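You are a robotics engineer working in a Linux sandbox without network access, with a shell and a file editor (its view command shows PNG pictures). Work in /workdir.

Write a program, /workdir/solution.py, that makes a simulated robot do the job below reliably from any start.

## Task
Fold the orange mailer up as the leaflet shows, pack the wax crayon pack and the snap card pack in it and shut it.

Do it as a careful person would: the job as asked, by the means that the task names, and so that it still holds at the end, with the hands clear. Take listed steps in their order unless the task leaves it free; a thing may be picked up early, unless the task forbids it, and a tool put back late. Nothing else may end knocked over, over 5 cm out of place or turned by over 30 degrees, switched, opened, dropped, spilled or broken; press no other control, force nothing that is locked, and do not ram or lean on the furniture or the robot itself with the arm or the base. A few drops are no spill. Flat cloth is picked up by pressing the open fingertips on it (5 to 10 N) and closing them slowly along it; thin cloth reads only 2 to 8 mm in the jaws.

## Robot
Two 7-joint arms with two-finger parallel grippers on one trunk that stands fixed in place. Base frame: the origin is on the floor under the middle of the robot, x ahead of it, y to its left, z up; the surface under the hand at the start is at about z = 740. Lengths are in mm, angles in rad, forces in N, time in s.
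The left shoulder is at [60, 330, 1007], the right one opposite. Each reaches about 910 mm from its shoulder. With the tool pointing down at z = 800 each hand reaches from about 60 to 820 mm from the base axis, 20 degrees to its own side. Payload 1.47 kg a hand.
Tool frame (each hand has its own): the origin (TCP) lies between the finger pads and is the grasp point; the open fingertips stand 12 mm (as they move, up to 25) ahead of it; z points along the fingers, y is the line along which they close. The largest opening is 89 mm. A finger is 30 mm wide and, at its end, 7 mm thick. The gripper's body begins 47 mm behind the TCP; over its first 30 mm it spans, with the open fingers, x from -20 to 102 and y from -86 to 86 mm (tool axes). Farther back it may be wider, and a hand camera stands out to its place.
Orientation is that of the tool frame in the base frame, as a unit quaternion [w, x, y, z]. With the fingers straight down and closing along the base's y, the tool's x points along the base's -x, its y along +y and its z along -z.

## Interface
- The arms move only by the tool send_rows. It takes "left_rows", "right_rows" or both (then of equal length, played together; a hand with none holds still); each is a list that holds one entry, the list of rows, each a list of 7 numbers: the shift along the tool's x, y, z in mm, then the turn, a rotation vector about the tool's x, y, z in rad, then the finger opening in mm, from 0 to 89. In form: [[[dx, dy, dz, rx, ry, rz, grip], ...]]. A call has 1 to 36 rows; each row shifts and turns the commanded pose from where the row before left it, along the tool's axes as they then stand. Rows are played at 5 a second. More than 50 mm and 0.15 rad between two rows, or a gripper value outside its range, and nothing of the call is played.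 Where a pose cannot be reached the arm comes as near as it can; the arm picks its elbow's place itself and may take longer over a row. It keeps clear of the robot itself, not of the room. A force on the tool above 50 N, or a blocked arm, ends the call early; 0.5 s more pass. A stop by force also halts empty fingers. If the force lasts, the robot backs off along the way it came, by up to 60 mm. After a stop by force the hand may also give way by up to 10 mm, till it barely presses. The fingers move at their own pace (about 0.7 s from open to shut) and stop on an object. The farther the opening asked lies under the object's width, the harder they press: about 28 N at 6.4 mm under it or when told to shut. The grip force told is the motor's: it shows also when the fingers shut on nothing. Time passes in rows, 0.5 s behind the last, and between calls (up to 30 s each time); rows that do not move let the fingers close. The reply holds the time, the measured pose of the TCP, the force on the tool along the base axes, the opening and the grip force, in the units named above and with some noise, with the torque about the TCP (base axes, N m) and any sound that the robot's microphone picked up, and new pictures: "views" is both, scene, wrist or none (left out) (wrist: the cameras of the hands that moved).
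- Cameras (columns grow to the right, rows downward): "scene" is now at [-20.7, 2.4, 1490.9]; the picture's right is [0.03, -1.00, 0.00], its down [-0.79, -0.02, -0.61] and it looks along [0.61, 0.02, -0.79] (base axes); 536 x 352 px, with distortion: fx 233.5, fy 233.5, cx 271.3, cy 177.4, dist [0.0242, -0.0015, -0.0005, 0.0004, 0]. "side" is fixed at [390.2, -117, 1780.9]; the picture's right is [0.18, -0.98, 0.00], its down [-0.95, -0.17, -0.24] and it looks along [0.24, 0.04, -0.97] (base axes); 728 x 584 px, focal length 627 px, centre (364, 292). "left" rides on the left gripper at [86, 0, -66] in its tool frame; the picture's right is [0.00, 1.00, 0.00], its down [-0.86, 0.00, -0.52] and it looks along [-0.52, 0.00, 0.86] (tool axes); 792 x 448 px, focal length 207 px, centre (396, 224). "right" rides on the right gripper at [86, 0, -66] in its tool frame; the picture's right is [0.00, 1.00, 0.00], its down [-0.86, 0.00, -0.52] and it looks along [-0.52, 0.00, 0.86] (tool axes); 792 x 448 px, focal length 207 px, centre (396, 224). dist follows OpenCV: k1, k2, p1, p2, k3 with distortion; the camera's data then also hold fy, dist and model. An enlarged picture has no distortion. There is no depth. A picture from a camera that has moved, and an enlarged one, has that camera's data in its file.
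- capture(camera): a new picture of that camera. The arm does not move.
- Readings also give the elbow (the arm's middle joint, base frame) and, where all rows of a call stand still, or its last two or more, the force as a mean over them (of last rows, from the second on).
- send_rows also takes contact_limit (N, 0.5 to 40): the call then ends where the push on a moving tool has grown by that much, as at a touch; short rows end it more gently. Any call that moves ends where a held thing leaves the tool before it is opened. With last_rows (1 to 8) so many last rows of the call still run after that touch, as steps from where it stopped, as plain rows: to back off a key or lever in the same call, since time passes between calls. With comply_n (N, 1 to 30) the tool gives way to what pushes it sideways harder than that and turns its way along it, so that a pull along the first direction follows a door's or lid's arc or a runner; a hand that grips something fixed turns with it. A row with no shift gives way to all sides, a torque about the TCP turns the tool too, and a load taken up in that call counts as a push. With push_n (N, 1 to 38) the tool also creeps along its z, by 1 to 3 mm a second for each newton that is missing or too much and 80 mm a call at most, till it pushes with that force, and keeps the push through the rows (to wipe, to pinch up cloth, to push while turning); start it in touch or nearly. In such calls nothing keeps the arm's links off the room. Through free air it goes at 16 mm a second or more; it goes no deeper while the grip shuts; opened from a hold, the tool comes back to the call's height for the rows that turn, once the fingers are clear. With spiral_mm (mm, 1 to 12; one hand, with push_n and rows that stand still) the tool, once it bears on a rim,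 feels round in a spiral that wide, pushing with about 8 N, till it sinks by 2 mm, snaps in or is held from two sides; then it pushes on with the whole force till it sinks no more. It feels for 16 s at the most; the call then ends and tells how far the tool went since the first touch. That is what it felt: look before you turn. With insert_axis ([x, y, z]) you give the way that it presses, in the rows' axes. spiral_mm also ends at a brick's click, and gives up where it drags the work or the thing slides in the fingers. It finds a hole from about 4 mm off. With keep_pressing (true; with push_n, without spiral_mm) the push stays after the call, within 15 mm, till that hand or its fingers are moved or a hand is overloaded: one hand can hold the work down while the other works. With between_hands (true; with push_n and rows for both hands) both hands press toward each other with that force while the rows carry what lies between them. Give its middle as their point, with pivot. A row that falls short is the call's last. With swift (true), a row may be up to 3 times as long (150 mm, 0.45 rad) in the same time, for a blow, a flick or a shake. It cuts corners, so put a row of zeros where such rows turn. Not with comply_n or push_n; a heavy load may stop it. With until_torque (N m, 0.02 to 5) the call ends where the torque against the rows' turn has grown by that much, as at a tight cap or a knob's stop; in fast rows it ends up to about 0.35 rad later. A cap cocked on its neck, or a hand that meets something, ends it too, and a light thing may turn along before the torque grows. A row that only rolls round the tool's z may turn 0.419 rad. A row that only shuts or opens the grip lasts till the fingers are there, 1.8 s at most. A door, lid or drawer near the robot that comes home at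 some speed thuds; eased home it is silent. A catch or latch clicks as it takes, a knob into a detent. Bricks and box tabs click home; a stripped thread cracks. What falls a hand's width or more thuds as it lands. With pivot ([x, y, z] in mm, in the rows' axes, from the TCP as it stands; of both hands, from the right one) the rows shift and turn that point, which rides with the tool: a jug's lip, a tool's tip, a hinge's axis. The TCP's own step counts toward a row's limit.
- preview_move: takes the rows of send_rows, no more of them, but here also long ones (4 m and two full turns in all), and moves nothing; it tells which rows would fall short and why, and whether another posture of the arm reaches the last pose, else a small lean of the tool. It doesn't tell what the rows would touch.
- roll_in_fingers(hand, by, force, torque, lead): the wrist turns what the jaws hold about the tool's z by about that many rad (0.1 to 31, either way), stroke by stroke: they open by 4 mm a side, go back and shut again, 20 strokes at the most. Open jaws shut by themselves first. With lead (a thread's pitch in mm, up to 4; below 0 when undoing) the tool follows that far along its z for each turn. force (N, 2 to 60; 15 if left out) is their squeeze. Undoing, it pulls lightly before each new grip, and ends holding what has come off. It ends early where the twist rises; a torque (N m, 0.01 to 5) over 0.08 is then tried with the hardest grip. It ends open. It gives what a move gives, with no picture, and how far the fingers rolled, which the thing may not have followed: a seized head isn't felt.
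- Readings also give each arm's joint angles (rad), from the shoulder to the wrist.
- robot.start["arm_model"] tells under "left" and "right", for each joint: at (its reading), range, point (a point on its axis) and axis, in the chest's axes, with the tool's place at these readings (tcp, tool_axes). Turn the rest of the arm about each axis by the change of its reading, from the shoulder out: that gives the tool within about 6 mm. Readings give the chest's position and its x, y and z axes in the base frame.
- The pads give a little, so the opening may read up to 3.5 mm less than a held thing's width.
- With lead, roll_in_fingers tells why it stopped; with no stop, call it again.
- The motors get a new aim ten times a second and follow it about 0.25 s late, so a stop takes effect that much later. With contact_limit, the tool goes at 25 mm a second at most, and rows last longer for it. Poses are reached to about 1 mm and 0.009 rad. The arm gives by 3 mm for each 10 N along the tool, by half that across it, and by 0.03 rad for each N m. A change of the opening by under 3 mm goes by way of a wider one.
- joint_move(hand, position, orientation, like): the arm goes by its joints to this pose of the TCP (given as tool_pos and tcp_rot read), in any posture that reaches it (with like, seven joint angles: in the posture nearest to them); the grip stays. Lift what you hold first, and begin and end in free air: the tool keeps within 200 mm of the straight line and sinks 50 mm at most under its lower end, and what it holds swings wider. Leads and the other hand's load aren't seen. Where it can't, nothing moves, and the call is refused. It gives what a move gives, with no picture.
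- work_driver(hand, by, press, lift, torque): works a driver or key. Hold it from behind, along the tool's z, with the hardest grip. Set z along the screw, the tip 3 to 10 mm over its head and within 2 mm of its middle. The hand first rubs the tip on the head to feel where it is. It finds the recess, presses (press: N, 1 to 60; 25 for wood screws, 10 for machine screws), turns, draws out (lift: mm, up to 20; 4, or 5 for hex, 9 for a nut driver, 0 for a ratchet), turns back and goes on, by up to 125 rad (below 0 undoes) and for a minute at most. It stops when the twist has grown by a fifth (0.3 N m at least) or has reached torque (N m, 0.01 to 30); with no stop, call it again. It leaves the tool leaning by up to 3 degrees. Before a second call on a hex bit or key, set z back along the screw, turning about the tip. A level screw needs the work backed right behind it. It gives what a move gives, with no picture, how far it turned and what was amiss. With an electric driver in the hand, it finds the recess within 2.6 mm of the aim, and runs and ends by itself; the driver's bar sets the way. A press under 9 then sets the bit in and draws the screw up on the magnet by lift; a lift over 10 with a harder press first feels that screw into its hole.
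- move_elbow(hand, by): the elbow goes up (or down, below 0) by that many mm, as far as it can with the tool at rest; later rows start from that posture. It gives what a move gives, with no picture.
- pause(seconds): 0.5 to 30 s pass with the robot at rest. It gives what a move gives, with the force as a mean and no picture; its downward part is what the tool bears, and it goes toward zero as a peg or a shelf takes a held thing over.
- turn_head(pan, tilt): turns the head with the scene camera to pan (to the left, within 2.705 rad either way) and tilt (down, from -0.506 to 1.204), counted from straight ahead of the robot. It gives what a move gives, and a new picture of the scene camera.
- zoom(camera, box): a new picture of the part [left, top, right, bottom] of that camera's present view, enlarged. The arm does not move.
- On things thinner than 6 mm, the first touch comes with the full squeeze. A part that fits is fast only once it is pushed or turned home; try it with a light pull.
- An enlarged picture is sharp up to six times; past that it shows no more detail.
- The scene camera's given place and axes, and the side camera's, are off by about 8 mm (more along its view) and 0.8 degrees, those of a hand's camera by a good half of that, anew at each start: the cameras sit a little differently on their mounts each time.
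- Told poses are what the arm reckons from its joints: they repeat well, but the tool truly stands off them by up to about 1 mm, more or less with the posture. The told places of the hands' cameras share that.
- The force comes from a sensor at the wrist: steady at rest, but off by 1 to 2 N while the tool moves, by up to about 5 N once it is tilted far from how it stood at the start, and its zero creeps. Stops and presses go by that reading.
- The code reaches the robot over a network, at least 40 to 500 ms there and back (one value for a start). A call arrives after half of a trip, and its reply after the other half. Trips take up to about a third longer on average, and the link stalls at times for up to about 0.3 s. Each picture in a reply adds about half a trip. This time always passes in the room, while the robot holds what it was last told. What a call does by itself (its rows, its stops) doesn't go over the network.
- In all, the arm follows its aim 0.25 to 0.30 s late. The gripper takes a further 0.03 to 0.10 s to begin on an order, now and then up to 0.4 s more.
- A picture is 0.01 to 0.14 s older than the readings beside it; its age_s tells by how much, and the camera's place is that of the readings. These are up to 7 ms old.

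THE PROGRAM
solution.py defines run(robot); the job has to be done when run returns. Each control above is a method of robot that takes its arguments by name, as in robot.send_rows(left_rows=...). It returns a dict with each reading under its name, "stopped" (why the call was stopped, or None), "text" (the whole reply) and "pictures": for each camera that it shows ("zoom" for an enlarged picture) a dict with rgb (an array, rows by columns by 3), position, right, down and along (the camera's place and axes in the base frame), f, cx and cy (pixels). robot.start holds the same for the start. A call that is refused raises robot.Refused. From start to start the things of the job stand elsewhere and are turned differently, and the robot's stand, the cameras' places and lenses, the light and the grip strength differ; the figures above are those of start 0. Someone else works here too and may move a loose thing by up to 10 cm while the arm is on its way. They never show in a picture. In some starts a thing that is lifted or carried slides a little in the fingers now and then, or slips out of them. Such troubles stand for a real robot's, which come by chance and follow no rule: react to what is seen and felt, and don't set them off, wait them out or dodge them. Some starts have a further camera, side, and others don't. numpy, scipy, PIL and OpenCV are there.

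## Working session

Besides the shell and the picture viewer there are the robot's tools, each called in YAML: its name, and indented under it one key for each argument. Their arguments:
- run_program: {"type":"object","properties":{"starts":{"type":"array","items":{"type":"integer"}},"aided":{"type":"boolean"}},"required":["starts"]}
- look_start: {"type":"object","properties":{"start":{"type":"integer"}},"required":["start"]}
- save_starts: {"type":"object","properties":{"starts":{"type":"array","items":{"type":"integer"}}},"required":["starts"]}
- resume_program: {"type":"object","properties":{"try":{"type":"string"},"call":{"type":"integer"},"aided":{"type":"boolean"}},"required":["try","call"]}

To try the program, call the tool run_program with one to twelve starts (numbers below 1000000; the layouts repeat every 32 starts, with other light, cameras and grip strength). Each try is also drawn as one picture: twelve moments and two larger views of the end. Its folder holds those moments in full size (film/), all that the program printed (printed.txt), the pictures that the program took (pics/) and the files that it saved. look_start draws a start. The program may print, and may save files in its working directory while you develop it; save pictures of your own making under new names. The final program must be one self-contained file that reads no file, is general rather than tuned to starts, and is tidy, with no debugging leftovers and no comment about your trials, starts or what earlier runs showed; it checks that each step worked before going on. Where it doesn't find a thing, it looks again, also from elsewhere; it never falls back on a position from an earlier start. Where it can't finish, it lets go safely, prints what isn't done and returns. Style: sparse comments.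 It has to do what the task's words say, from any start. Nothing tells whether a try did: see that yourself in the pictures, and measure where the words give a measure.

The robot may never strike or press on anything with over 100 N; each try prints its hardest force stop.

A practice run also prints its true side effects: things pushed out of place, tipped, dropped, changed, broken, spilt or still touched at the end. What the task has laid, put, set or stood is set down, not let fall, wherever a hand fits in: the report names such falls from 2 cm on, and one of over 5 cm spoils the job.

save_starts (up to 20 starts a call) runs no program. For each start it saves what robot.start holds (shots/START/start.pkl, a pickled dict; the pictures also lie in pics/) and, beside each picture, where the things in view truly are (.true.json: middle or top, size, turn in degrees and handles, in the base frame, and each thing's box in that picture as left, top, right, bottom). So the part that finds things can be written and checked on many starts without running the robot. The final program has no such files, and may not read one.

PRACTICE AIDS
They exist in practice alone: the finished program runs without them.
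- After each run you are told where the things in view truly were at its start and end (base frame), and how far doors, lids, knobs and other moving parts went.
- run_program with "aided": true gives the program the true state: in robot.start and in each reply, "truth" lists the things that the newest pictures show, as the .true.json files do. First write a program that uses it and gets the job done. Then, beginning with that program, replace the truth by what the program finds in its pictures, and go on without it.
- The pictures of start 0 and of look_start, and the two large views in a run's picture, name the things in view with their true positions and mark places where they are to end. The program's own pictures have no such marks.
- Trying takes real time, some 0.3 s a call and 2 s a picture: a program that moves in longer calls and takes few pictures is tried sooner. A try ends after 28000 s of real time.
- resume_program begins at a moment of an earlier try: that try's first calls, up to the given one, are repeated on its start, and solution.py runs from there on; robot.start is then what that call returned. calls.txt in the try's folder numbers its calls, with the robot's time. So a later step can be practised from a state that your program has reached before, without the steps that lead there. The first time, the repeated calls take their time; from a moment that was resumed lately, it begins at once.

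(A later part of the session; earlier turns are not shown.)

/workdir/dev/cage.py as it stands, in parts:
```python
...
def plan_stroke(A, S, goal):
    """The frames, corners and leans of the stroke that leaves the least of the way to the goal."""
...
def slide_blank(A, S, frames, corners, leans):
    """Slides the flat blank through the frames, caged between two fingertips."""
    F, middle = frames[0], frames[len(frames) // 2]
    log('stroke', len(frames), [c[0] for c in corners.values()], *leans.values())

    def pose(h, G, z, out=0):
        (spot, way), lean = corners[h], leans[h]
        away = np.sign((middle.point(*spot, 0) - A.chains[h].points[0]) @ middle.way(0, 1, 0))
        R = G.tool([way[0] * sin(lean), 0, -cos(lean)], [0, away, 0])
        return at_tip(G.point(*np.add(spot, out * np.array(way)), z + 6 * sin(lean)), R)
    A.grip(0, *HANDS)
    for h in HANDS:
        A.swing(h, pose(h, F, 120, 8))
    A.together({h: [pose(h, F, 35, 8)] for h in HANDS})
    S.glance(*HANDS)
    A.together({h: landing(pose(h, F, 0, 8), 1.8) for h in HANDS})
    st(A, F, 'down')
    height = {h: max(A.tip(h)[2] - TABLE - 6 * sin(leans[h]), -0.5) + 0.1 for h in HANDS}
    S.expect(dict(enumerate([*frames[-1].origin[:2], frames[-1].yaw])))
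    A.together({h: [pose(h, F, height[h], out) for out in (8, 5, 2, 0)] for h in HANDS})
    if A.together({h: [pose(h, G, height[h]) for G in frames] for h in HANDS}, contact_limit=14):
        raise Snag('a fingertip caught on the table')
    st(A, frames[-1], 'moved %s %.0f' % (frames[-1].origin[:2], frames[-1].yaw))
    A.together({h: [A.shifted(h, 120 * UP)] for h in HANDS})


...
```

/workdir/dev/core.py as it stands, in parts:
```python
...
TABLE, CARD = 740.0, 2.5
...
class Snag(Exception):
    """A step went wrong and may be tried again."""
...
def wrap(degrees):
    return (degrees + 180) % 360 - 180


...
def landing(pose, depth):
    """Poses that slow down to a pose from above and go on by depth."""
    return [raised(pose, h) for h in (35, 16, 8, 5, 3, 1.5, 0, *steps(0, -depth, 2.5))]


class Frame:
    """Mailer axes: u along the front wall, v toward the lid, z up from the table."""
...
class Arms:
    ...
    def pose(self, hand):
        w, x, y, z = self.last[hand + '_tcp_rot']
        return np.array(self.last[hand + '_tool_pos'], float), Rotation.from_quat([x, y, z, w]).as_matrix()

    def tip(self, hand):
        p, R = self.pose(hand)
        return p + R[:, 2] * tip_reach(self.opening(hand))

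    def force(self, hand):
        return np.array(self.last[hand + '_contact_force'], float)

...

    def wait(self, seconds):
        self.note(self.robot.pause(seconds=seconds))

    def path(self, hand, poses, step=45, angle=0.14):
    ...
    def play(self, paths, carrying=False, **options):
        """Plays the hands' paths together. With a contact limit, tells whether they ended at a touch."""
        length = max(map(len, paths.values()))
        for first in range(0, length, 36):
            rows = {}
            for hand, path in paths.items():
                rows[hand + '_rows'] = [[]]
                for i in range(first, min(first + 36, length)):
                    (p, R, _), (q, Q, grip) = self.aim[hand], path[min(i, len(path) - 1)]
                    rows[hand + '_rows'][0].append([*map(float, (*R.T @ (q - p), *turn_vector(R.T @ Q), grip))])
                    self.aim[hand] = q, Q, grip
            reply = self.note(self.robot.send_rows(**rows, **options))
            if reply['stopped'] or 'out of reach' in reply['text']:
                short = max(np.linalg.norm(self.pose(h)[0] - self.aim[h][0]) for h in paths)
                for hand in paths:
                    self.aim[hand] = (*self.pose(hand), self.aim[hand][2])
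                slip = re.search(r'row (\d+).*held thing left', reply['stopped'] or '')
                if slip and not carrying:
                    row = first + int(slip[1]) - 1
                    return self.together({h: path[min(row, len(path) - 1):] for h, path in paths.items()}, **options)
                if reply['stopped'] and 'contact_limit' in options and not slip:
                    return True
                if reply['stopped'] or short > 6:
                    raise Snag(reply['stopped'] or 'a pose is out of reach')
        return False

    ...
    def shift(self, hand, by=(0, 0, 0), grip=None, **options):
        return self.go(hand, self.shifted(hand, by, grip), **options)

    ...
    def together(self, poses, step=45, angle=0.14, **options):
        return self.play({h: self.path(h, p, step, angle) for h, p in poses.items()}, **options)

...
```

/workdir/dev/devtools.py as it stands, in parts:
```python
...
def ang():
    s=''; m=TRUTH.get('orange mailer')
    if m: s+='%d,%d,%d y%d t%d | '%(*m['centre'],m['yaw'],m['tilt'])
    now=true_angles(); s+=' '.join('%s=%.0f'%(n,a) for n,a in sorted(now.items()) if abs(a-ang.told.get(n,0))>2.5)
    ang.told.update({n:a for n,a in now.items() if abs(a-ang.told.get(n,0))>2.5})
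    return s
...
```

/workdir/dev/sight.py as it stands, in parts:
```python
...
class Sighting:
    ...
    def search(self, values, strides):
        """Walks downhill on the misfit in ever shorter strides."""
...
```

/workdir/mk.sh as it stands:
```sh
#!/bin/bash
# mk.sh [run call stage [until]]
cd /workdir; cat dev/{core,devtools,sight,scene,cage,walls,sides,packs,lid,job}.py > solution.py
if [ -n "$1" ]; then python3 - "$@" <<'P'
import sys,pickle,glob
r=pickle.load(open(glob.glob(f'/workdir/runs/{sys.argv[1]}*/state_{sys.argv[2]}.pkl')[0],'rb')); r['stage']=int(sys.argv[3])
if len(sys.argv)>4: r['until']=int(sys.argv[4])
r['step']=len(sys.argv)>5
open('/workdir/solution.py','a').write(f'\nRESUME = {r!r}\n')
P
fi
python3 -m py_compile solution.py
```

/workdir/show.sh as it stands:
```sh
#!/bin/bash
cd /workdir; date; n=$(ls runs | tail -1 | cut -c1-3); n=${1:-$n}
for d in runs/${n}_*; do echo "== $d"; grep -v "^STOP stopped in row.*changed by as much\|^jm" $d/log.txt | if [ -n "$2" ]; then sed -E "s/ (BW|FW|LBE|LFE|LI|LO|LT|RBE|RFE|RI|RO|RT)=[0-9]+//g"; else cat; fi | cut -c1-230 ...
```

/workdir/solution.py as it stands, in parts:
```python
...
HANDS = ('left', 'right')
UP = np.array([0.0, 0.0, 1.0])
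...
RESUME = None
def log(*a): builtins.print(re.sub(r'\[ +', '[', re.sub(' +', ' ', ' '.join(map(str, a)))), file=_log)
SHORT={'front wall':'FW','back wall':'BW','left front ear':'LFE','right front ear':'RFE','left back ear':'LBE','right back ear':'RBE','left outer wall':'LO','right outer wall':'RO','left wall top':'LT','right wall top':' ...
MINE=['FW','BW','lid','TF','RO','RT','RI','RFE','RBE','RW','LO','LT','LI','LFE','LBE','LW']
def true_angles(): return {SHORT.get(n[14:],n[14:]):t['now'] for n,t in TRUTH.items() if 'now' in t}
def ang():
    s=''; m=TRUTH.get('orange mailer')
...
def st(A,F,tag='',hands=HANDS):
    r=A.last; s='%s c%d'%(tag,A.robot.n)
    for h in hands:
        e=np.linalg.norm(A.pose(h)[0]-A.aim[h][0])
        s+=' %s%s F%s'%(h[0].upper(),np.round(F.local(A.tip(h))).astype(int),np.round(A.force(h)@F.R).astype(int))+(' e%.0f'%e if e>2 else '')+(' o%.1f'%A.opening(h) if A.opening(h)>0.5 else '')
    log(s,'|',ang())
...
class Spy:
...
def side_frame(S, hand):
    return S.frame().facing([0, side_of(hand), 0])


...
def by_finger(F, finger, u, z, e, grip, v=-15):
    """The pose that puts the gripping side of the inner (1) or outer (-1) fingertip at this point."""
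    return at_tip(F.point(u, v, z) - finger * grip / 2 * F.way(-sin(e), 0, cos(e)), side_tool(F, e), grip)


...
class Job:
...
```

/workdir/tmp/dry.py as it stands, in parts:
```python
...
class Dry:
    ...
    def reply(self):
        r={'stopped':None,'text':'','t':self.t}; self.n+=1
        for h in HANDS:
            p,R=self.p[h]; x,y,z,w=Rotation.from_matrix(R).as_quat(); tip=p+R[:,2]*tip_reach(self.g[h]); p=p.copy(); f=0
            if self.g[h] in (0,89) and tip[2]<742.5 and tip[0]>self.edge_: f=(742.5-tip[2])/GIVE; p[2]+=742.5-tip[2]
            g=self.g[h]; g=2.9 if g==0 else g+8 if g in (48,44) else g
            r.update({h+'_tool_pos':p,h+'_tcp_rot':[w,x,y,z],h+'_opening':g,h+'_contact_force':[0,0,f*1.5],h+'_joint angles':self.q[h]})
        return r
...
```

```bash
cd /workdir && sed -n '62,125p' runs/043_start12/log.txt | cut -c1-200; sed -n '22,36p' runs/043_start14/log.txt | cut -c1-200
```

```text
aim 174 reached 162 c144 R[-19 21 17] F[-2 10 19] e7 | 404,1,741 y176 t0 | BW=159 LBE=-71 RBE=-71 lid=-93
aim 175 reached 162 c146 R[-19 21 17] F[-3 10 18] e7 | 404,1,741 y176 t0 | 
aim 176 reached 162 c148 R[-19 20 17] F[-3 10 19] e8 | 404,1,741 y176 t0 | 
aim 176 reached 162 c150 R[-18 20 17] F[-3 10 18] e8 | 404,2,741 y176 t0 | 
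 look [401.7 1.3 -183.7] 0.000 err [-1.3 -0.7 0.3] 
MARK fold up the back wall call 157 t=315 403,2,742 y176 t0 | BW=88 LBE=-41 RBE=-41 lid=-50
 glance [-0.6 1.2 -0. ] 0.000
pinch c163 L[-30 -58 38] F[0 0 1] o2.8 | 404,5,742 y176 t0 | FW=90
 look [454.1 2.1 -90.1] 0.000 err [-0.9 0.1 -0.1] 
MARK slide the mailer into place call 170 t=339 455,2,741 y-90 t0 | BW=84 FW=87
 glance [-0.5 0.4 -0.1] 0.000
hold c177 L[-34 1 6] F[-1 -3 19] e12 | 456,2,741 y-90 t0 | 
e160 c180 R[60 -30 22] F[1 1 0] | 456,2,741 y-90 t0 | FW=79 RFE=159
e160 c184 R[59 30 22] F[2 -1 0] | 456,2,741 y-90 t0 | BW=81 RBE=154 RFE=91 RW=3
 look [453.9 2.5 -90. ] 0.000 err [-1.1 -0.5 0. ] 
MARK fold in the ears call 191 t=391 455,3,741 y-90 t0 | RBE=89
 glance [0.7 0.7 0. ] 0.000
hold c197 R[35 1 7] F[2 -3 21] e13 | 456,3,741 y-90 t0 | 
e160 c200 L[59 -29 22] F[2 0 -1] | 457,3,741 y-90 t0 | LFE=159
e160 c204 L[60 29 22] F[2 -1 -1] | 457,3,741 y-90 t0 | LBE=153 LFE=92 LW=3
 look [454.1 2.2 -89.9] 0.000 err [-1.9 -0.8 0.1] 
MARK fold in the ears call 211 t=439 456,3,741 y-90 t0 | LBE=88
 glance [1.9 0.9 0.2] 0.000
pinch c217 R[-30 -57 38] F[0 0 1] o2.8 | 447,3,742 y-90 t0 | FW=90
 look [314.2 0.8 -90. ] 0.000 err [-1.8 -0.2 0. ] 
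MARK slide the mailer into place call 224 t=464 316,1,741 y-90 t0 | BW=77 lid=-55
 glance [0.6 0.6 0.1] 0.000
hold c231 R[35 0 6] F[2 -2 22] e10 | 316,1,741 y-90 t0 | 
nudged c234 L[55 215 99] F[1 -1 0] | 316,1,741 y-90 t0 | BW=90 lid=-47
open c236 L[125 -15 89] F[1 -1 0] o48.0 | 316,1,741 y-90 t0 | LI=4 LO=82 LT=5
g30 c238 L[81 -15 22] F[-1 -1 3] o30.0 | 316,1,741 y-90 t0 | LI=54 LO=90 LT=99
g0 c239 L[91 -15 29] F[1 0 -5] e3 o9.2 | 316,2,743 y-90 t1 | LFE=90 LI=110 LT=70
down c240 L[91 -15 27] F[12 -9 23] e8 o9.2 | 317,2,741 y-90 t0 | 
down c241 L[91 -15 27] F[12 -11 33] e12 o9.2 | 317,2,741 y-90 t0 | 
SOUND 242 heard: click, click
down c242 L[90 -14 26] F[10 -10 37] e15 o9.6 | 317,2,741 y-90 t1 | LI=100 LT=80
top c244 L[87 -15 65] F[4 -8 21] e8 | 317,2,741 y-90 t0 | LI=88 LT=92
 look [314.9 1.3 -90.4] 0.000 err [-1.1 0.3 -0.4] LT=86(91)
MARK roll in the side walls call 250 t=527 316,1,741 y-90 t0 | 
 glance [0.1 0. -0.2] 0.000
hold c256 L[-35 0 7] F[-1 -3 21] e9 | 317,1,741 y-90 t0 | 
open c258 R[125 -15 89] F[1 -1 0] o48.0 | 317,1,741 y-90 t0 | RI=4 RO=82 RT=5
STOP 260 stopped in row 6 (right hand): the held thing left the tool; the commanded pose is now the measured one
g30 c261 R[80 -15 23] F[0 -1 0] o30.0 | 317,0,741 y-90 t0 | RI=54 RO=90 RT=99
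g0 c262 R[88 -14 32] F[-3 0 0] o17.2 | 318,-1,745 y-90 t2 | RI=90 RT=79
down c263 R[88 -14 25] F[6 -5 18] e6 o16.4 | 318,-1,742 y-90 t0 | RI=95 RT=75
down c264 R[88 -14 25] F[8 -9 30] e10 o16.4 | 318,-1,741 y-90 t0 | 
down c265 R[88 -14 23] F[6 -7 35] e13 o16.4 | 318,0,742 y-90 t2 | 
down c266 R[88 -14 21] F[5 -7 36] e14 o16.8 | 318,0,742 y-90 t4 | 
down c267 R[88 -14 19] F[4 -5 36] e15 o16.8 | 318,0,742 y-90 t5 | 
down c268 R[88 -14 15] F[4 -3 35] e15 o16.4 | 318,0,742 y-90 t6 | RI=99
STOP 269 stopped in row 1 (right hand): the force on the tool passed its limit at 50 N (the readings are from after the stop); the commanded pose is now the measured one
SNAG roll in the side walls stopped in row 1 (right hand): the force on the tool passed its limit at 50 N (the readings are from after the stop); the commanded pose is now the measured one
 look [315.5 -0.9 -90.4] 0.000 err [-1.5 0.1 -0.4] RT=89(77) RI=90(102) LT=86(91)
MARK roll in the side walls call 278 t=582 317,-1,741 y-90 t0 | RI=102 lid=-52
 glance [0.9 1.7 -0. ] 0.000
pinch c284 R[-30 -57 38] F[0 0 0] o2.8 | 313,-1,742 y-90 t0 | 
 look [478.8 0.5 -90.3] 0.000 err [-0.2 0.5 -0.3] RT=89(78) RI=90(101) LT=86(91)
MARK slide the mailer into place call 291 t=606 479,0,741 y-90 t0 | RT=78
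 pack snap [594.6 -414.2 0.4 0. ] 0.015 err [-1.4 -4.2 0.4] z749 t0
 pack snap [592.7 -410.1 0.9 0. ] 0.000 err [-3.3 -0.1 0.9] z749 t0
 pack snap [592.3 -410.1 1.1 0. ] 0.010 err [-3.7 -0.1 1.1] z749 t0
grasp c299 R[410 115 8] F[0 0 0] o56.4 | 479,0,741 y-90 t0 | 
 glance [-0.5 -0.8 0.1] 0.000
 glance [1.6 1.1 -0. ] 0.002
down c49 L[-158 83 -2] F[0 0 0] R[157 -84 0] F[-1 -1 3] e2 | 509,-39,742 y-12 t0 | 
moved [487. -40.] -12 c51 L[-150 75 0] F[0 0 0] R[149 -74 0] F[0 -1 0] | 488,-39,742 y-12 t0 | 
 look [485.5 -40.2 -12.5] 0.000 err [-2.5 -1.2 -0.5] 
MARK slide the mailer into place call 56 t=96 488,-39,742 y-12 t0 | 
 glance [1.5 2. 0.4] 0.002
hold c63 L[-39 23 6] F[-3 1 21] e12 | 489,-40,741 y-12 t0 | 
lifted c64 R[-32 -132 13] F[0 0 0] | 489,-40,741 y-13 t0 | FW=25
STOP 65 stopped in row 3 (left hand): the force on the tool passed its limit at 50 N (the readings are from after the stop); the commanded pose is now the measured one
SNAG fold up the front wall stopped in row 3 (left hand): the force on the tool passed its limit at 50 N (the readings are from after the stop); the commanded pose is now the measured one
 search 0.047
 look [488.3 -37.4 -12.2] 0.000 err [-2.7 -1.4 -0.2] LBE=6(1)
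MARK fold up the front wall call 73 t=123 491,-36,741 y-12 t0 | 
 glance [1.4 2.3 0.4] 0.001
hold c80 L[-39 22 6] F[-3 1 21] e12 | 491,-37,741 y-12 t0 | 
```

```bash
cd /workdir && cat > ex.sh <<'E'
#!/bin/bash
# ex.sh run statecall resumecall file.py
cd /workdir; ./mk.sh $1 $2 0
cat >> solution.py <<P
RESUME['n']=$3
def run(robot):
    job = Job(Spy(robot)); A,S=job.A,job.S
    for h in HANDS: S.mounts[h][:]=RESUME['mounts'][h]
    S.values,S.edge=np.array(RESUME['values']),RESUME['edge']
    for p,place in zip((job.cards,job.crayons),RESUME['packs']): p.place=None if place is None else np.array(place)
    try: experiment(job,A,S)
    except (Snag,Failure) as e: log('EXC',e)
P
cat $4 >> solution.py; python3 -m py_compile solution.py
E
chmod +x ex.sh
cat > tmp/e1.py <<'P'
def experiment(job,A,S):
    hand='right'; F=side_frame(S,hand)
    A.aim['left']=(A.aim['left'][0]-9*UP,A.aim['left'][1],0)
    def astride(*rows): return [by_finger(F, -1, *row) for row in rows]
    def go(*rows):
        A.go(hand,*astride(*rows)); st(A,F,str(rows[-1])+' g%.0f'%A.last[hand+'_grasp_force'],[hand])
    A.aim[hand]=(*A.aim[hand][:2],0)
    st(A,F,'start')
    go((96,22,90,30))
    go((95,14,90,36))
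    for g in (30,26,22,18,14,10,6,0): go((93,14,90,g))
    go((89.5,14,90,0))
    go((89.5,10,90,0))
P
./ex.sh 043_start12 250 262 tmp/e1.py; sed -n 255,263p runs/043_start12/calls.txt
```

```text
255 539.0 s send_rows
256 540.1 s send_rows
257 542.0 s joint_move
258 548.3 s send_rows
259 551.1 s send_rows
260 553.5 s send_rows
261 554.7 s send_rows
262 557.7 s send_rows
263 559.5 s send_rows
```

resume_program:
  try: "043_start12"
  call: 262
  aided: true

```text
start 12: the program ran to its end; ended at 576 s after 12 calls; force stops 0; side effects: gift mailer is still touched; gift mailer right side is still touched; gift mailer right inner is still touched; picture: runs/044_start12/film.png
truly, at the start (base frame, mm): orange mailer middle [455.0, 10.0, 741.0], turned -96.0 degrees; wax crayon pack middle [595.0, 227.0, 749.0], turned -168.0 degrees; orange mailer inside top [459.0, 9.0, 743.0], turned -96.0 degrees; snap card pack middle [594.0, -278.0, 749.0], turned 143.0 degrees; orange mailer right inner wall middle [436.0, -184.0, 741.0], turned to 0.0 degrees (shut 90.0, open 0.0); orange mailer right wall top middle [439.0, -149.0, 741.0], turned to 0.0 degrees (shut 90.0, open 0.0); orange mailer right outer wall middle [443.0, -115.0, 741.0], turned to -0.0 degrees (shut 90.0, open 0.0); orange mailer right back ear middle [530.0, -113.0, 741.0], turned to 0.0 degrees (shut 90.0, open 0.0); orange mailer right lid wing middle [619.0, -112.0, 741.0], turned to 0.0 degrees (shut 90.0, open 0.0); orange mailer right front ear middle [358.0, -96.0, 741.0], turned to -0.0 degrees (shut 90.0, open 0.0); orange mailer back wall middle [543.0, 1.0, 741.0], turned to -0.0 degrees (shut 90.0, open 0.0); orange mailer lid middle [629.0, -8.0,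 741.0], turned to -0.0 degrees (shut 90.0, open 0.0); orange mailer front wall middle [368.0, 18.0, 741.0], turned to 0.0 degrees (shut 90.0, open 0.0); bell ornament middle [530.0, 961.0, 769.0], turned -90.0 degrees; orange mailer tuck flap middle [711.0, -16.0, 741.0], turned to -0.0 degrees (shut 90.0, open 0.0); orange mailer left back ear middle [553.0, 115.0, 741.0], turned to 0.0 degrees (shut 90.0, open 0.0)
truly, at the end (base frame, mm): orange mailer middle [318.0, -2.0, 741.0], turned -90.0 degrees; wax crayon pack middle [652.0, 411.0, 749.0], turned 180.0 degrees; orange mailer inside top [322.0, -2.0, 743.0], turned -90.0 degrees; snap card pack middle [596.0, -410.0, 749.0], turned -180.0 degrees; orange mailer right front ear middle [285.0, -92.0, 773.0], turned to 89.8 degrees (shut 90.0, open 0.0); orange mailer right inner wall middle [318.0, -88.0, 776.0], turned to 109.1 degrees (shut 90.0, open 0.0); orange mailer right outer wall middle [318.0, -95.0, 773.0], turned to 90.3 degrees (shut 90.0, open 0.0); orange mailer right wall top middle [318.0, -91.0, 806.0], turned to 71.0 degrees (shut 90.0, open 0.0); orange mailer left inner wall middle [319.0, 85.0, 773.0], turned to 88.0 degrees (shut 90.0, open 0.0); orange mailer left outer wall middle [319.0, 92.0, 773.0], turned to 89.6 degrees (shut 90.0, open 0.0); orange mailer right back ear middle [350.0, -92.0, 772.0], turned to 89.8 degrees (shut 90.0, open 0.0); orange mailer left front ear middle [286.0, 89.0, 773.0], turned to 89.5 degrees (shut 90.0, open 0.0); orange mailer left wall top middle [319.0, 88.0, 804.0], turned to 91.3 degrees (shut 90.0, open 0.0); orange mailer left back ear middle [351.0, 88.0, 772.0], turned to 89.5 degrees (shut 90.0, open 0.0); orange mailer front wall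 middle [260.0, -1.0, 773.0], turned to 87.3 degrees (shut 90.0, open 0.0); orange mailer back wall middle [375.0, -2.0, 773.0], turned to 89.2 degrees (shut 90.0, open 0.0)
truly, parts that move: orange mailer right inner wall turns from 90 (shut) to 0 (open) degrees: 0 at the start, 0 to 109.3 on the way, 109.1 at the end; orange mailer right wall top turns from 90 (shut) to 0 (open) degrees: 0 at the start, 0 to 99.1 on the way, 71 at the end; orange mailer right outer wall turns from 90 (shut) to 0 (open) degrees: -0 at the start, -0.3 to 90.3 on the way, 90.3 at the end; orange mailer right back ear turns from 90 (shut) to 0 (open) degrees: 0 at the start, -73.1 to 154.3 on the way, 89.8 at the end; orange mailer right lid wing turns from 90 (shut) to 0 (open) degrees: 0 at the start, 0 to 2.9 on the way, 1.1 at the end; orange mailer right front ear turns from 90 (shut) to 0 (open) degrees: -0 at the start, -27.5 to 158.6 on the way, 89.8 at the end; orange mailer back wall turns from 90 (shut) to 0 (open) degrees: -0 at the start, -0 to 159.4 on the way, 89.2 at the end; orange mailer lid turns from 90 (shut) to 0 (open) degrees: -0 at the start, -94 to 0.7 on the way, -48.9 at the end
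```

```bash
cd /workdir && ./show.sh
```

```text
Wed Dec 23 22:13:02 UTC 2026
== runs/044_start12
start c262 L[-33 1 9] F[2 -1 4] e9 R[88 -14 32] F[-3 0 0] o17.2 | 318,-1,745 y-90 t2 | BW=89 FW=88 LBE=90 LFE=90 LI=88 LO=90 LT=91 RBE=89 RFE=89 RI=90 RO=89 RT=79
(96, 22, 90, 30) g1 c263 R[82 -16 21] F[1 -1 0] o30.0 | 318,0,741 y-90 t0 | RI=75
(95, 14, 90, 36) g1 c264 R[78 -15 13] F[1 0 0] o36.4 | 318,0,741 y-90 t0 | RI=71 RT=82
(93, 14, 90, 30) g1 c265 R[80 -15 12] F[1 -1 0] e2 o28.8 | 318,3,741 y-91 t0 | RI=75 RT=85
(93, 14, 90, 26) g0 c266 R[82 -15 13] F[0 0 0] o26.0 | 318,2,742 y-91 t0 | 
(93, 14, 90, 22) g9 c267 R[83 -15 13] F[-1 -1 1] o22.0 | 319,2,741 y-90 t0 | RI=82
(93, 14, 90, 18) g10 c268 R[85 -15 13] F[0 -1 0] o20.8 | 319,1,742 y-90 t0 | RI=87 RT=81
(93, 14, 90, 14) g6 c269 R[87 -15 14] F[-1 -2 3] o15.9 | 319,1,741 y-90 t0 | RI=100 RT=73
(93, 14, 90, 10) g6 c270 R[89 -15 14] F[-1 -1 3] o12.0 | 319,1,741 y-90 t0 | RI=108 RT=70
(93, 14, 90, 6) g10 c271 R[91 -15 14] F[-2 0 3] o9.2 | 318,1,741 y-90 t0 | 
(93, 14, 90, 0) g27 c272 R[93 -15 14] F[-2 -1 4] o9.2 | 318,-2,741 y-90 t0 | 
(89.5, 14, 90, 0) g28 c273 R[93 -15 14] F[4 0 6] e3 o9.2 | 318,-2,741 y-90 t0 | 
(89.5, 10, 90, 0) g28 c274 R[93 -15 14] F[8 -4 20] e5 o9.2 | 318,-2,741 y-90 t0 | 
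```

```bash
cd /workdir && python3 - <<'P'
s=open('dev/core.py').read()
old=s[s.index("                short = max(np.linalg.norm(self.pose(h)[0] - self.aim[h][0]) for h in paths)"):s.index("                if reply['stopped'] and 'contact_limit' in options")]
new='''                short = max(np.linalg.norm(self.pose(h)[0] - self.aim[h][0]) for h in paths)
                idle = {h: [self.aim[h]] for h in HANDS if h not in paths}
                self.settle(*(HANDS if reply['stopped'] else paths))
                slip = re.search(r'row (\\d+).*held thing left', reply['stopped'] or '')
                if slip and not carrying:
                    row = first + int(slip[1]) - 1
                    rest = {h: path[min(row, len(path) - 1):] for h, path in paths.items()}
                    return self.together({**rest, **idle}, **options)
'''
s=s.replace(old,new)
s=s.replace('''    def wait(self, seconds):''','''    def settle(self, *hands):
        """After a stop, the robot goes on from the measured poses."""
        for hand in hands:
            self.aim[hand] = (*self.pose(hand), self.aim[hand][2])

    def wait(self, seconds):''')
s=s.replace('''            self.aim[hand] = (*self.pose(hand), self.aim[hand][2])
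            raise Snag(self.last['stopped'])''','''            self.settle(*HANDS)
            raise Snag(self.last['stopped'])''')
open('dev/core.py','w').write(s)
P
cat > tmp/e1.py <<'P'
def experiment(job,A,S):
    hand='right'; F=side_frame(S,hand)
    A.shift('left',-10*UP,0)
    def astride(*rows): return [by_finger(F, -1, *row) for row in rows]
    def go(*rows):
        A.go(hand,*astride(*rows)); st(A,F,str(rows[-1])+' g%.0f'%A.last[hand+'_grasp_force'])
    st(A,F,'start')
    go((95,18,90,30),(94,15,90,30))
    go(*[(93.5,15,90,g) for g in (26,22,18,14,10,6,0)],(90.5,15,90,0))
    clicks=A.clicks
    for depth in (8, 4, 4, 3, 3, 3, 3, 3):
        A.shift(hand, [*0.15 * A.force(hand)[:2], -depth], step=4)
        st(A, F, 'down')
        if A.clicks > clicks or A.force(hand)[2] > 36:
            break
    A.go(hand, *astride((91, 14, 90, 0), (104.5, 14, 90, 30), (104.5, 90, 90, 30), (88, 90, 90, 0)))
    st(A, F, 'off')
    A.go(hand, *landing(by_finger(F, -1, 88, 65.5, 90, 0), 8.5)[2:])
    st(A, F, 'top', [hand])
P
./ex.sh 043_start12 250 261 tmp/e1.py
```

```text
(no output)
```

resume_program:
  try: "043_start12"
  call: 261
  aided: true

```text
start 12: the program ran to its end; ended at 567 s after 6 calls; force stops 0; side effects: gift mailer is still touched; gift mailer right roll is still touched; picture: runs/045_start12/film.png
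truly, at the start (base frame, mm): orange mailer middle [455.0, 10.0, 741.0], turned -96.0 degrees; wax crayon pack middle [595.0, 227.0, 749.0], turned -168.0 degrees; orange mailer inside top [459.0, 9.0, 743.0], turned -96.0 degrees; snap card pack middle [594.0, -278.0, 749.0], turned 143.0 degrees; orange mailer right inner wall middle [436.0, -184.0, 741.0], turned to 0.0 degrees (shut 90.0, open 0.0); orange mailer right wall top middle [439.0, -149.0, 741.0], turned to 0.0 degrees (shut 90.0, open 0.0); orange mailer right outer wall middle [443.0, -115.0, 741.0], turned to -0.0 degrees (shut 90.0, open 0.0); orange mailer right back ear middle [530.0, -113.0, 741.0], turned to 0.0 degrees (shut 90.0, open 0.0); orange mailer right lid wing middle [619.0, -112.0, 741.0], turned to 0.0 degrees (shut 90.0, open 0.0); orange mailer right front ear middle [358.0, -96.0, 741.0], turned to -0.0 degrees (shut 90.0, open 0.0); orange mailer back wall middle [543.0, 1.0, 741.0], turned to -0.0 degrees (shut 90.0, open 0.0); orange mailer lid middle [629.0, -8.0, 741.0], turned to -0.0 degrees (shut 90.0, open 0.0); orange mailer front wall middle [368.0, 18.0, 741.0], turned to 0.0 degrees (shut 90.0, open 0.0); bell ornament middle [530.0, 961.0, 769.0], turned -90.0 degrees; orange mailer tuck flap middle [711.0, -16.0, 741.0], turned to -0.0 degrees (shut 90.0, open 0.0); orange mailer left back ear middle [553.0, 115.0, 741.0], turned to 0.0 degrees (shut 90.0, open 0.0)
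truly, at the end (base frame, mm): orange mailer middle [319.0, -1.0, 741.0], turned -90.0 degrees; wax crayon pack middle [652.0, 411.0, 749.0], turned 180.0 degrees; orange mailer inside top [323.0, -1.0, 743.0], turned -90.0 degrees; snap card pack middle [596.0, -410.0, 749.0], turned -180.0 degrees; orange mailer right wall top middle [319.0, -90.0, 804.0], turned to 94.0 degrees (shut 90.0, open 0.0); orange mailer left inner wall middle [320.0, 86.0, 773.0], turned to 88.0 degrees (shut 90.0, open 0.0); orange mailer left outer wall middle [320.0, 93.0, 773.0], turned to 89.6 degrees (shut 90.0, open 0.0); orange mailer left front ear middle [287.0, 90.0, 773.0], turned to 89.5 degrees (shut 90.0, open 0.0); orange mailer right front ear middle [286.0, -90.0, 773.0], turned to 90.1 degrees (shut 90.0, open 0.0); orange mailer left back ear middle [352.0, 89.0, 772.0], turned to 89.5 degrees (shut 90.0, open 0.0); orange mailer right inner wall middle [319.0, -87.0, 773.0], turned to 86.4 degrees (shut 90.0, open 0.0); orange mailer left wall top middle [320.0, 89.0, 804.0], turned to 91.4 degrees (shut 90.0, open 0.0); orange mailer right outer wall middle [319.0, -94.0, 773.0], turned to 90.4 degrees (shut 90.0, open 0.0); orange mailer front wall middle [261.0, 0.0, 773.0], turned to 87.6 degrees (shut 90.0, open 0.0); orange mailer back wall middle [376.0, -1.0, 773.0], turned to 89.3 degrees (shut 90.0, open 0.0); orange mailer right back ear middle [350.0, -91.0, 772.0], turned to 90.1 degrees (shut 90.0, open 0.0)
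truly, parts that move: orange mailer right inner wall turns from 90 (shut) to 0 (open) degrees: 0 at the start, 0 to 108.6 on the way, 86.4 at the end; orange mailer right wall top turns from 90 (shut) to 0 (open) degrees: 0 at the start, 0 to 99.1 on the way, 94 at the end; orange mailer right outer wall turns from 90 (shut) to 0 (open) degrees: -0 at the start, -0.3 to 90.4 on the way, 90.4 at the end; orange mailer right back ear turns from 90 (shut) to 0 (open) degrees: 0 at the start, -73.1 to 154.3 on the way, 90.1 at the end; orange mailer right lid wing turns from 90 (shut) to 0 (open) degrees: 0 at the start, 0 to 2.9 on the way, 1.1 at the end; orange mailer right front ear turns from 90 (shut) to 0 (open) degrees: -0 at the start, -27.5 to 158.6 on the way, 90.1 at the end; orange mailer back wall turns from 90 (shut) to 0 (open) degrees: -0 at the start, -0 to 159.4 on the way, 89.3 at the end; orange mailer lid turns from 90 (shut) to 0 (open) degrees: -0 at the start, -94 to 0.7 on the way, -48.9 at the end
```

```bash
cd /workdir && ./show.sh
```

```text
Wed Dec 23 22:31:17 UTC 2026
== runs/045_start12
start c262 L[-34 1 6] F[-5 -8 29] e9 R[81 -15 23] F[-1 0 1] o30.0 | 317,0,741 y-90 t0 | BW=89 FW=88 LBE=90 LFE=90 LI=88 LO=90 LT=91 RBE=90 RFE=90 RI=54 RO=90 RT=99
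(94, 15, 90, 30) g2 c263 L[-34 1 6] F[-4 -8 28] e9 R[81 -15 15] F[2 -2 4] o30.4 | 317,0,741 y-91 t0 | RI=57
(90.5, 15, 90, 0) g20 c264 L[-33 2 6] F[-3 -6 27] e10 R[92 -14 16] F[3 1 6] e3 o9.2 | 319,-1,741 y-90 t0 | RI=109 RT=72
SOUND 265 heard: click, click
down c265 L[-33 2 6] F[-3 -6 26] e10 R[92 -14 15] F[8 -5 28] e8 o9.2 | 319,-1,741 y-90 t0 | RI=100 RT=80
off c266 L[-33 2 6] F[-3 -6 26] e10 R[89 -15 89] F[0 0 0] | 319,-1,741 y-90 t0 | 
top c267 R[87 -15 65] F[5 -8 22] e8 | 319,-1,741 y-90 t0 | RI=86 RT=94
```

```bash
cd /workdir; sed -n '8,34p' runs/043_start21/log.txt | cut -c1-170; echo; sed -n '18,32p' runs/043_start12/log.txt | cut -c1-170; grep -h "^lifted.*FW" runs/04[023]_*/log.txt | sed 's/.*FW=/FW=/' | cut -c1-6 | tr '\n' ' '
```

```text
grasp c19 R[-283 183 4] F[0 0 0] o56.0 | 663,182,741 y109 t0 | 
 look [662.4 181.9 109. ] 0.000 err [-0.6 -0.1 -0. ] 
MARK move the snap card pack aside call 28 t=40 663,182,741 y109 t0 | 
 pack snap [582.7 -409.5 2.9 0. ] 0.000 err [-7.3 0.5 2.9] z749 t0
 pack wax [508.2 525.2 18.9 0. ] 0.000 err [-1.8 -0.8 -0.1] z749 t0
stroke 44 [(149.5, -74.5), (-85, 245.5)] 0 0
 glance [0.6 1.6 -0.3] 0.011
down c35 L[157 -83 0] F[0 1 2] R[-93 253 0] F[0 2 3] | 663,182,741 y109 t0 | 
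SNAG slide the mailer into place a fingertip caught on the table
 search 0.653
 look [642. 116.6 109.6] 0.000 err [0. -0.4 -0.4] 
MARK slide the mailer into place call 45 t=66 642,117,742 y110 t0 | 
 pack snap [589. -407.1 -0.1 0. ] 0.000 err [-1. 2.9 -0.1] z749 t0
 pack wax [510.8 525.6 19.8 0. ] 0.003 err [0.8 -0.4 0.8] z749 t0
stroke 39 [(149.5, -74.5), (-85, 245.5)] 0 0
 glance [0.2 2.3 -0.2] 0.013
down c51 L[157 -83 0] F[0 1 2] e2 R[-93 253 0] F[0 2 4] | 642,117,742 y110 t0 | 
SNAG slide the mailer into place a fingertip caught on the table
 search 0.483
 look [623.6 58.4 110.6] 0.001 err [-0.4 -0.6 -0.4] 
MARK slide the mailer into place call 61 t=93 624,59,742 y111 t0 | 
 pack snap [588.9 -407.1 -0.2 0. ] 0.000 err [-1.1 2.9 -0.2] z749 t0
 pack wax [510.7 525.7 19.6 0. ] 0.003 err [0.7 -0.3 0.6] z749 t0
stroke 35 [(149.5, -74.5), (-85, 245.5)] 0 0
 glance [0.9 1.6 -0.2] 0.014
down c67 L[157 -83 0] F[1 1 4] R[-93 253 0] F[0 2 5] | 624,59,742 y111 t0 | 
moved [489. 40.] -168 c69 L[149 -75 0] F[0 0 0] R[-85 246 0] F[0 0 0] | 511,50,742 y-174 t0 | 

 look [454.2 9.5 264.4] 0.000 err [-0.8 -0.5 0.4] 
MARK move the wax crayon pack aside call 47 t=80 455,10,741 y-96 t0 | 
 pack wax [651.7 412.1 179.5 0. ] 0.001 err [-0.3 1.1 -0.5] z749 t0
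stroke 36 [(-149.5, -74.5), (149.5, 74.5)] 0 0
 glance [-0. 0.5 -0. ] 0.002
down c54 L[-157 -82 0] F[-1 -1 5] e2 R[158 83 0] F[1 -1 5] | 455,10,741 y-96 t0 | 
SNAG slide the mailer into place a fingertip caught on the table
 search 0.390
 look [441.6 95.1 262. ] 0.000 err [-1.4 0.1 0. ] 
MARK slide the mailer into place call 64 t=112 443,95,742 y-98 t0 | 
 pack snap [596.1 -413.6 0.6 0. ] 0.000 err [0.1 -3.6 0.6] z749 t0
 pack wax [650.9 409. -5. 0. ] 0.000 err [-1.1 -2. -5. ] z749 t0
stroke 30 [(-149.5, -74.5), (149.5, 74.5)] 0 0
 glance [0. 0.2 -0. ] 0.003
down c70 L[-157 -83 0] F[-1 -2 6] e2 R[157 83 0] F[1 -2 4] | 443,95,742 y-98 t0 | 
FW=25 FW=25 FW=25 FW=20  FW=26 FW=26 FW=24 FW=22 FW=22  FW=25 FW=26 FW=25 FW=25 FW=24 FW=25 
```

```bash
cd /workdir && sed -n '34,44p' runs/043_start21/log.txt | cut -c1-170; sed -n 28,40p runs/043_start21/calls.txt; cat > tmp/e2.py <<'P'
def experiment(job,A,S):
    side = 1 if abs(wrap(S.values[2])) < 90 else -1
    goal=Frame([max(S.edge+79,394),-40*side,TABLE],-90+78*side)
    frames,corners,leans=plan_stroke(A,S,goal)
    real=A.together
    def together(poses,**k):
        if 'contact_limit' not in k: return real(poses,**k)
        for i in range(0,len(frames),2):
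            real({h:p[i:i+2] for h,p in poses.items()})
            G=frames[min(i+1,len(frames)-1)]
            log(i,G.origin[:2],'%.0f'%G.yaw,*['%s z%.1f F%s'%(h[0],A.tip(h)[2]-TABLE,np.round(A.force(h))) for h in HANDS],ang(),np.round(A.last['left_joint angles'],1))
    A.together=together
    slide_blank(A,S,frames,corners,leans)
P
./ex.sh 043_start21 28 28 tmp/e2.py
```

```text
moved [489. 40.] -168 c69 L[149 -75 0] F[0 0 0] R[-85 246 0] F[0 0 0] | 511,50,742 y-174 t0 | 
 look [509.5 51.4 -173.6] 0.000 err [-1.5 1.4 0.4] 
MARK slide the mailer into place call 74 t=130 511,50,742 y-174 t0 | 
 pack snap [588.9 -407.4 -0.1 0. ] 0.000 err [-1.1 2.6 -0.1] z749 t0
 pack wax [511. 525.7 19.6 0. ] 0.002 err [1. -0.3 0.6] z749 t0
stroke 3 [(149.5, -74.5), (-85, 245.5)] 0 0
 glance [0.1 0. -0.2] 0.000
down c80 L[158 -82 -2] F[0 0 0] R[-93 254 0] F[1 0 3] | 511,50,742 y-174 t0 | 
moved [489. 40.] -168 c82 L[150 -75 0] F[0 0 0] R[-85 245 0] F[0 0 0] | 494,41,742 y-169 t0 | 
 look [492.2 41.6 -169.1] 0.000 err [-1.8 0.6 -0.1] 
MARK slide the mailer into place call 87 t=148 494,41,742 y-169 t0 | 
28 40.0 s capture
29 42.2 s send_rows
30 43.7 s joint_move
31 45.5 s joint_move
32 47.4 s send_rows
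33 47.4 s capture
34 47.6 s capture
35 50.1 s send_rows
36 52.3 s send_rows
37 57.0 s send_rows
38 58.7 s send_rows
39 60.1 s send_rows
40 61.7 s send_rows
```

resume_program:
  try: "043_start21"
  call: 28
  aided: true

```text
start 21: the program ran to its end; ended at 75 s after 31 calls; force stops 0; side effects: none; picture: runs/046_start21/film.png
truly, at the start (base frame, mm): orange mailer middle [663.0, 182.0, 741.0], turned 109.0 degrees; wax crayon pack middle [510.0, 526.0, 749.0], turned -161.0 degrees; orange mailer inside top [659.0, 180.0, 743.0], turned 109.0 degrees; snap card pack middle [584.0, -147.0, 749.0], turned -88.0 degrees; orange mailer right back ear middle [544.0, 262.0, 741.0], turned to 0.0 degrees (shut 90.0, open 0.0); orange mailer right lid wing middle [463.0, 224.0, 741.0], turned to 0.0 degrees (shut 90.0, open 0.0); orange mailer right inner wall middle [600.0, 365.0, 741.0], turned to 0.0 degrees (shut 90.0, open 0.0); orange mailer right wall top middle [611.0, 333.0, 741.0], turned to 0.0 degrees (shut 90.0, open 0.0); orange mailer right outer wall middle [622.0, 300.0, 741.0], turned to -0.0 degrees (shut 90.0, open 0.0); orange mailer back wall middle [580.0, 153.0, 741.0], turned to -0.0 degrees (shut 90.0, open 0.0); orange mailer lid middle [498.0, 125.0, 741.0], turned to -0.0 degrees (shut 90.0, open 0.0); orange mailer right front ear middle [708.0, 319.0, 741.0], turned to -0.0 degrees (shut 90.0, open 0.0); orange mailer tuck flap middle [420.0, 98.0, 741.0], turned to -0.0 degrees (shut 90.0, open 0.0); orange mailer front wall middle [746.0, 210.0, 741.0], turned to 0.0 degrees (shut 90.0, open 0.0); orange mailer left lid wing middle [532.0, 25.0, 741.0], turned to 0.0 degrees (shut 90.0, open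 0.0); orange mailer left back ear middle [619.0, 45.0, 741.0], turned to 0.0 degrees (shut 90.0, open 0.0)
truly, at the end (base frame, mm): orange mailer middle [520.0, 38.0, 742.0], turned 154.0 degrees; wax crayon pack middle [510.0, 526.0, 749.0], turned -161.0 degrees; orange mailer inside top [518.0, 35.0, 744.0], turned 154.0 degrees; snap card pack middle [590.0, -410.0, 749.0], turned 180.0 degrees; orange mailer right inner wall middle [346.0, 124.0, 740.0], turned to 0.0 degrees (shut 90.0, open 0.0); orange mailer right wall top middle [377.0, 109.0, 741.0], turned to -0.4 degrees (shut 90.0, open 0.0); orange mailer right outer wall middle [408.0, 94.0, 741.0], turned to -1.2 degrees (shut 90.0, open 0.0); orange mailer right back ear middle [379.0, 11.0, 742.0], turned to 0.2 degrees (shut 90.0, open 0.0); orange mailer left lid wing middle [537.0, -165.0, 742.0], turned to 0.0 degrees (shut 90.0, open 0.0); orange mailer left back ear middle [585.0, -90.0, 742.0], turned to 0.0 degrees (shut 90.0, open 0.0); orange mailer right front ear middle [455.0, 167.0, 743.0], turned to 0.1 degrees (shut 90.0, open 0.0); orange mailer left inner wall middle [694.0, -47.0, 742.0], turned to 0.0 degrees (shut 90.0, open 0.0); orange mailer right lid wing middle [348.0, -72.0, 742.0], turned to 0.0 degrees (shut 90.0, open 0.0); orange mailer left wall top middle [663.0, -32.0, 742.0], turned to 0.0 degrees (shut 90.0, open 0.0); orange mailer left outer wall middle [632.0, -17.0, 742.0], turned to -0.0 degrees (shut 90.0, open 0.0); orange mailer lid middle [443.0, -118.0, 742.0], turned to 0.1 degrees (shut 90.0, open 0.0)
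truly, parts that move: orange mailer right back ear turns from 90 (shut) to 0 (open) degrees: 0 at the start, 0 to 0.2 on the way, 0.2 at the end; orange mailer right lid wing turns from 90 (shut) to 0 (open) degrees: 0 at the start, 0 to 0 on the way, 0 at the end; orange mailer right inner wall turns from 90 (shut) to 0 (open) degrees: 0 at the start, 0 to 0 on the way, 0 at the end; orange mailer right wall top turns from 90 (shut) to 0 (open) degrees: 0 at the start, -0.4 to 0.6 on the way, -0.4 at the end; orange mailer right outer wall turns from 90 (shut) to 0 (open) degrees: -0 at the start, -3.7 to -0 on the way, -1.2 at the end; orange mailer back wall turns from 90 (shut) to 0 (open) degrees: -0 at the start, -0 to 1.7 on the way, 1.4 at the end; orange mailer lid turns from 90 (shut) to 0 (open) degrees: -0 at the start, -0 to 0.1 on the way, 0.1 at the end; orange mailer right front ear turns from 90 (shut) to 0 (open) degrees: -0 at the start, -0 to 0.1 on the way, 0.1 at the end
```

```bash
cd /workdir && ./show.sh
```

```text
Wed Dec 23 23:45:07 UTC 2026
== runs/046_start21
stroke 44 [(149.5, -74.5), (-85, 245.5)] 0 0
 glance [0.7 1.7 -0.3] 0.012
down c35 L[157 -83 0] F[0 -1 3] R[-93 253 0] F[-1 2 4] | 663,182,741 y109 t0 | 
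0 [658.2 169. ] 109 l z0.2 F[-0. 0. 0.] r z0.1 F[0. 0. 0.] 659,170,742 y109 t0 | [0. 0.8 -0. 1.6 0. 0.8 0.3]
2 [649.8 143.1] 109 l z3.0 F[1. 2. 4.] r z0.0 F[-0. 0. 0.] 653,151,742 y109 t0 | [0. 0.7 -0. 1.6 0. 0.8 0.4]
4 [641.4 117.3] 109 l z3.0 F[1. 2. 5.] r z-0.1 F[-1. 0. 1.] 649,137,742 y109 t0 | [0.1 0.7 -0. 1.6 0. 0.8 0.4]
6 [633. 91.4] 109 l z3.1 F[0. 3. 7.] r z0.2 F[-0. 0. 0.] 645,122,741 y109 t0 | [0.1 0.7 0. 1.7 -0. 0.8 0.5]
8 [624.6 65.6] 109 l z2.8 F[0. 2. 6.] r z0.0 F[-0. -0. 0.] 640,106,741 y109 t0 | [0.2 0.7 0. 1.7 -0. 0.8 0.5]
10 [616.2 39.7] 109 l z3.1 F[-1. 2. 7.] r z0.3 F[-1. 0. -0.] 636,89,741 y109 t0 | [0.2 0.7 0. 1.7 -0. 0.8 0.6]
12 [607.8 13.9] 109 l z2.9 F[0. 3. 8.] r z0.2 F[-0. 0. -0.] 631,71,741 y109 t0 | [0.2 0.7 0. 1.7 -0. 0.8 0.6]
14 [606. 18.4] 116 l z2.9 F[2. -1. 6.] r z0.0 F[0. 0. -0.] 621,73,741 y112 t0 | [0.3 0.6 -0. 1.8 0. 0.7 0.7]
16 [603.6 22.6] 123 l z3.0 F[1. -0. 7.] r z0.2 F[-0. 0. 0.] 611,76,741 y115 t0 | [0.3 0.5 -0. 1.9 0. 0.7 0.8]
18 [600.8 26.4] 130 l z3.0 F[2. 1. 7.] r z0.0 F[0. 0. -0.] 601,78,741 y118 t0 | [0.3 0.5 -0.1 2. 0. 0.6 0.9]
20 [597.5 30. ] 137 l z3.1 F[2. 0. 7.] r z0.4 F[-0. 0. 0.] 590,79,742 y122 t0 | [0.4 0.4 -0.1 2.1 0.1 0.6 1.1]
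22 [593.7 33.1] 144 l z3.1 F[2. 1. 8.] r z0.4 F[-0. 0. 0.] 580,78,741 y125 t0 | [0.4 0.4 -0.1 2.2 0.1 0.6 1.2]
24 [589.7 35.7] 150 l z3.1 F[1. 1. 9.] r z0.3 F[-0. -0. -0.] 569,76,741 y129 t0 | [0.5 0.3 -0.1 2.3 0.1 0.5 1.3]
26 [585.4 37.8] 157 l z3.0 F[2. 2. 8.] r z-0.2 F[-0. 0. 0.] 560,72,741 y132 t0 | [0.5 0.3 -0.1 2.3 0.1 0.5 1.5]
28 [580.8 39.4] 164 l z2.9 F[2. 1. 8.] r z-0.1 F[-0. -0. 0.] 551,67,741 y136 t0 | [0.6 0.3 -0.1 2.4 0.1 0.5 1.7]
30 [576.1 40.4] 171 l z2.9 F[1. 2. 9.] r z0.1 F[-0. 0. -0.] 542,61,741 y140 t0 | [0.6 0.2 -0.2 2.4 0.1 0.5 1.8]
32 [571.3 40.9] 178 l z2.8 F[1. 2. 9.] r z-0.1 F[0. -0. 0.] 535,55,742 y144 t0 | [0.7 0.2 -0.2 2.4 0.1 0.5 2. ]
34 [566.5 40.7] 185 l z2.9 F[1. 3. 10.] r z0.0 F[-0. 1. -0.] 528,48,742 y149 t0 | [0.8 0.2 -0.2 2.4 0.1 0.5 2.2]
36 [561.7 40. ] 192 l z2.4 F[0. 2. 9.] r z0.1 F[-0. 0. -0.] 522,37,743 y153 t1 | [0.8 0.2 -0.2 2.4 0.1 0.5 2.3]
38 [537.5 40. ] -168 l z0.2 F[-1. -0. 2.] r z0.2 F[-0. 0. 0.] 521,37,747 y153 t3 | RO=-4 [0.8 0.2 -0.2 2.5 0.1 0.5 2.4]
40 [513.2 40. ] -168 l z-0.2 F[0. 0. 1.] r z0.5 F[-0. -0. -0.] 520,38,743 y154 t2 | [0.9 0.1 -0.2 2.6 0.1 0.4 2.4]
42 [489. 40.] -168 l z0.3 F[-0. -0. 0.] r z0.4 F[-0. 0. -0.] 520,38,742 y154 t1 | [0.9 0.1 -0.1 2.6 0. 0.4 2.5]
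moved [489. 40.] -168 c58 L[149 -74 0] F[0 0 0] R[-84 246 0] F[0 0 0] | 520,38,742 y154 t1 | 
```

```bash
cd /workdir && sed -i 's/6 \* sin(leans\[h\]), -0.5) + 0.1 for h in HANDS}/6 * sin(leans[h]), -0.5) - 0.9 for h in HANDS}/' dev/cage.py && sed -i "s/,np.round(A.last\['left_joint angles'\],1))/)/" tmp/e2.py && ./ex.sh 043_start21 28 28 tmp/e2.py
```

```text
(no output)
```

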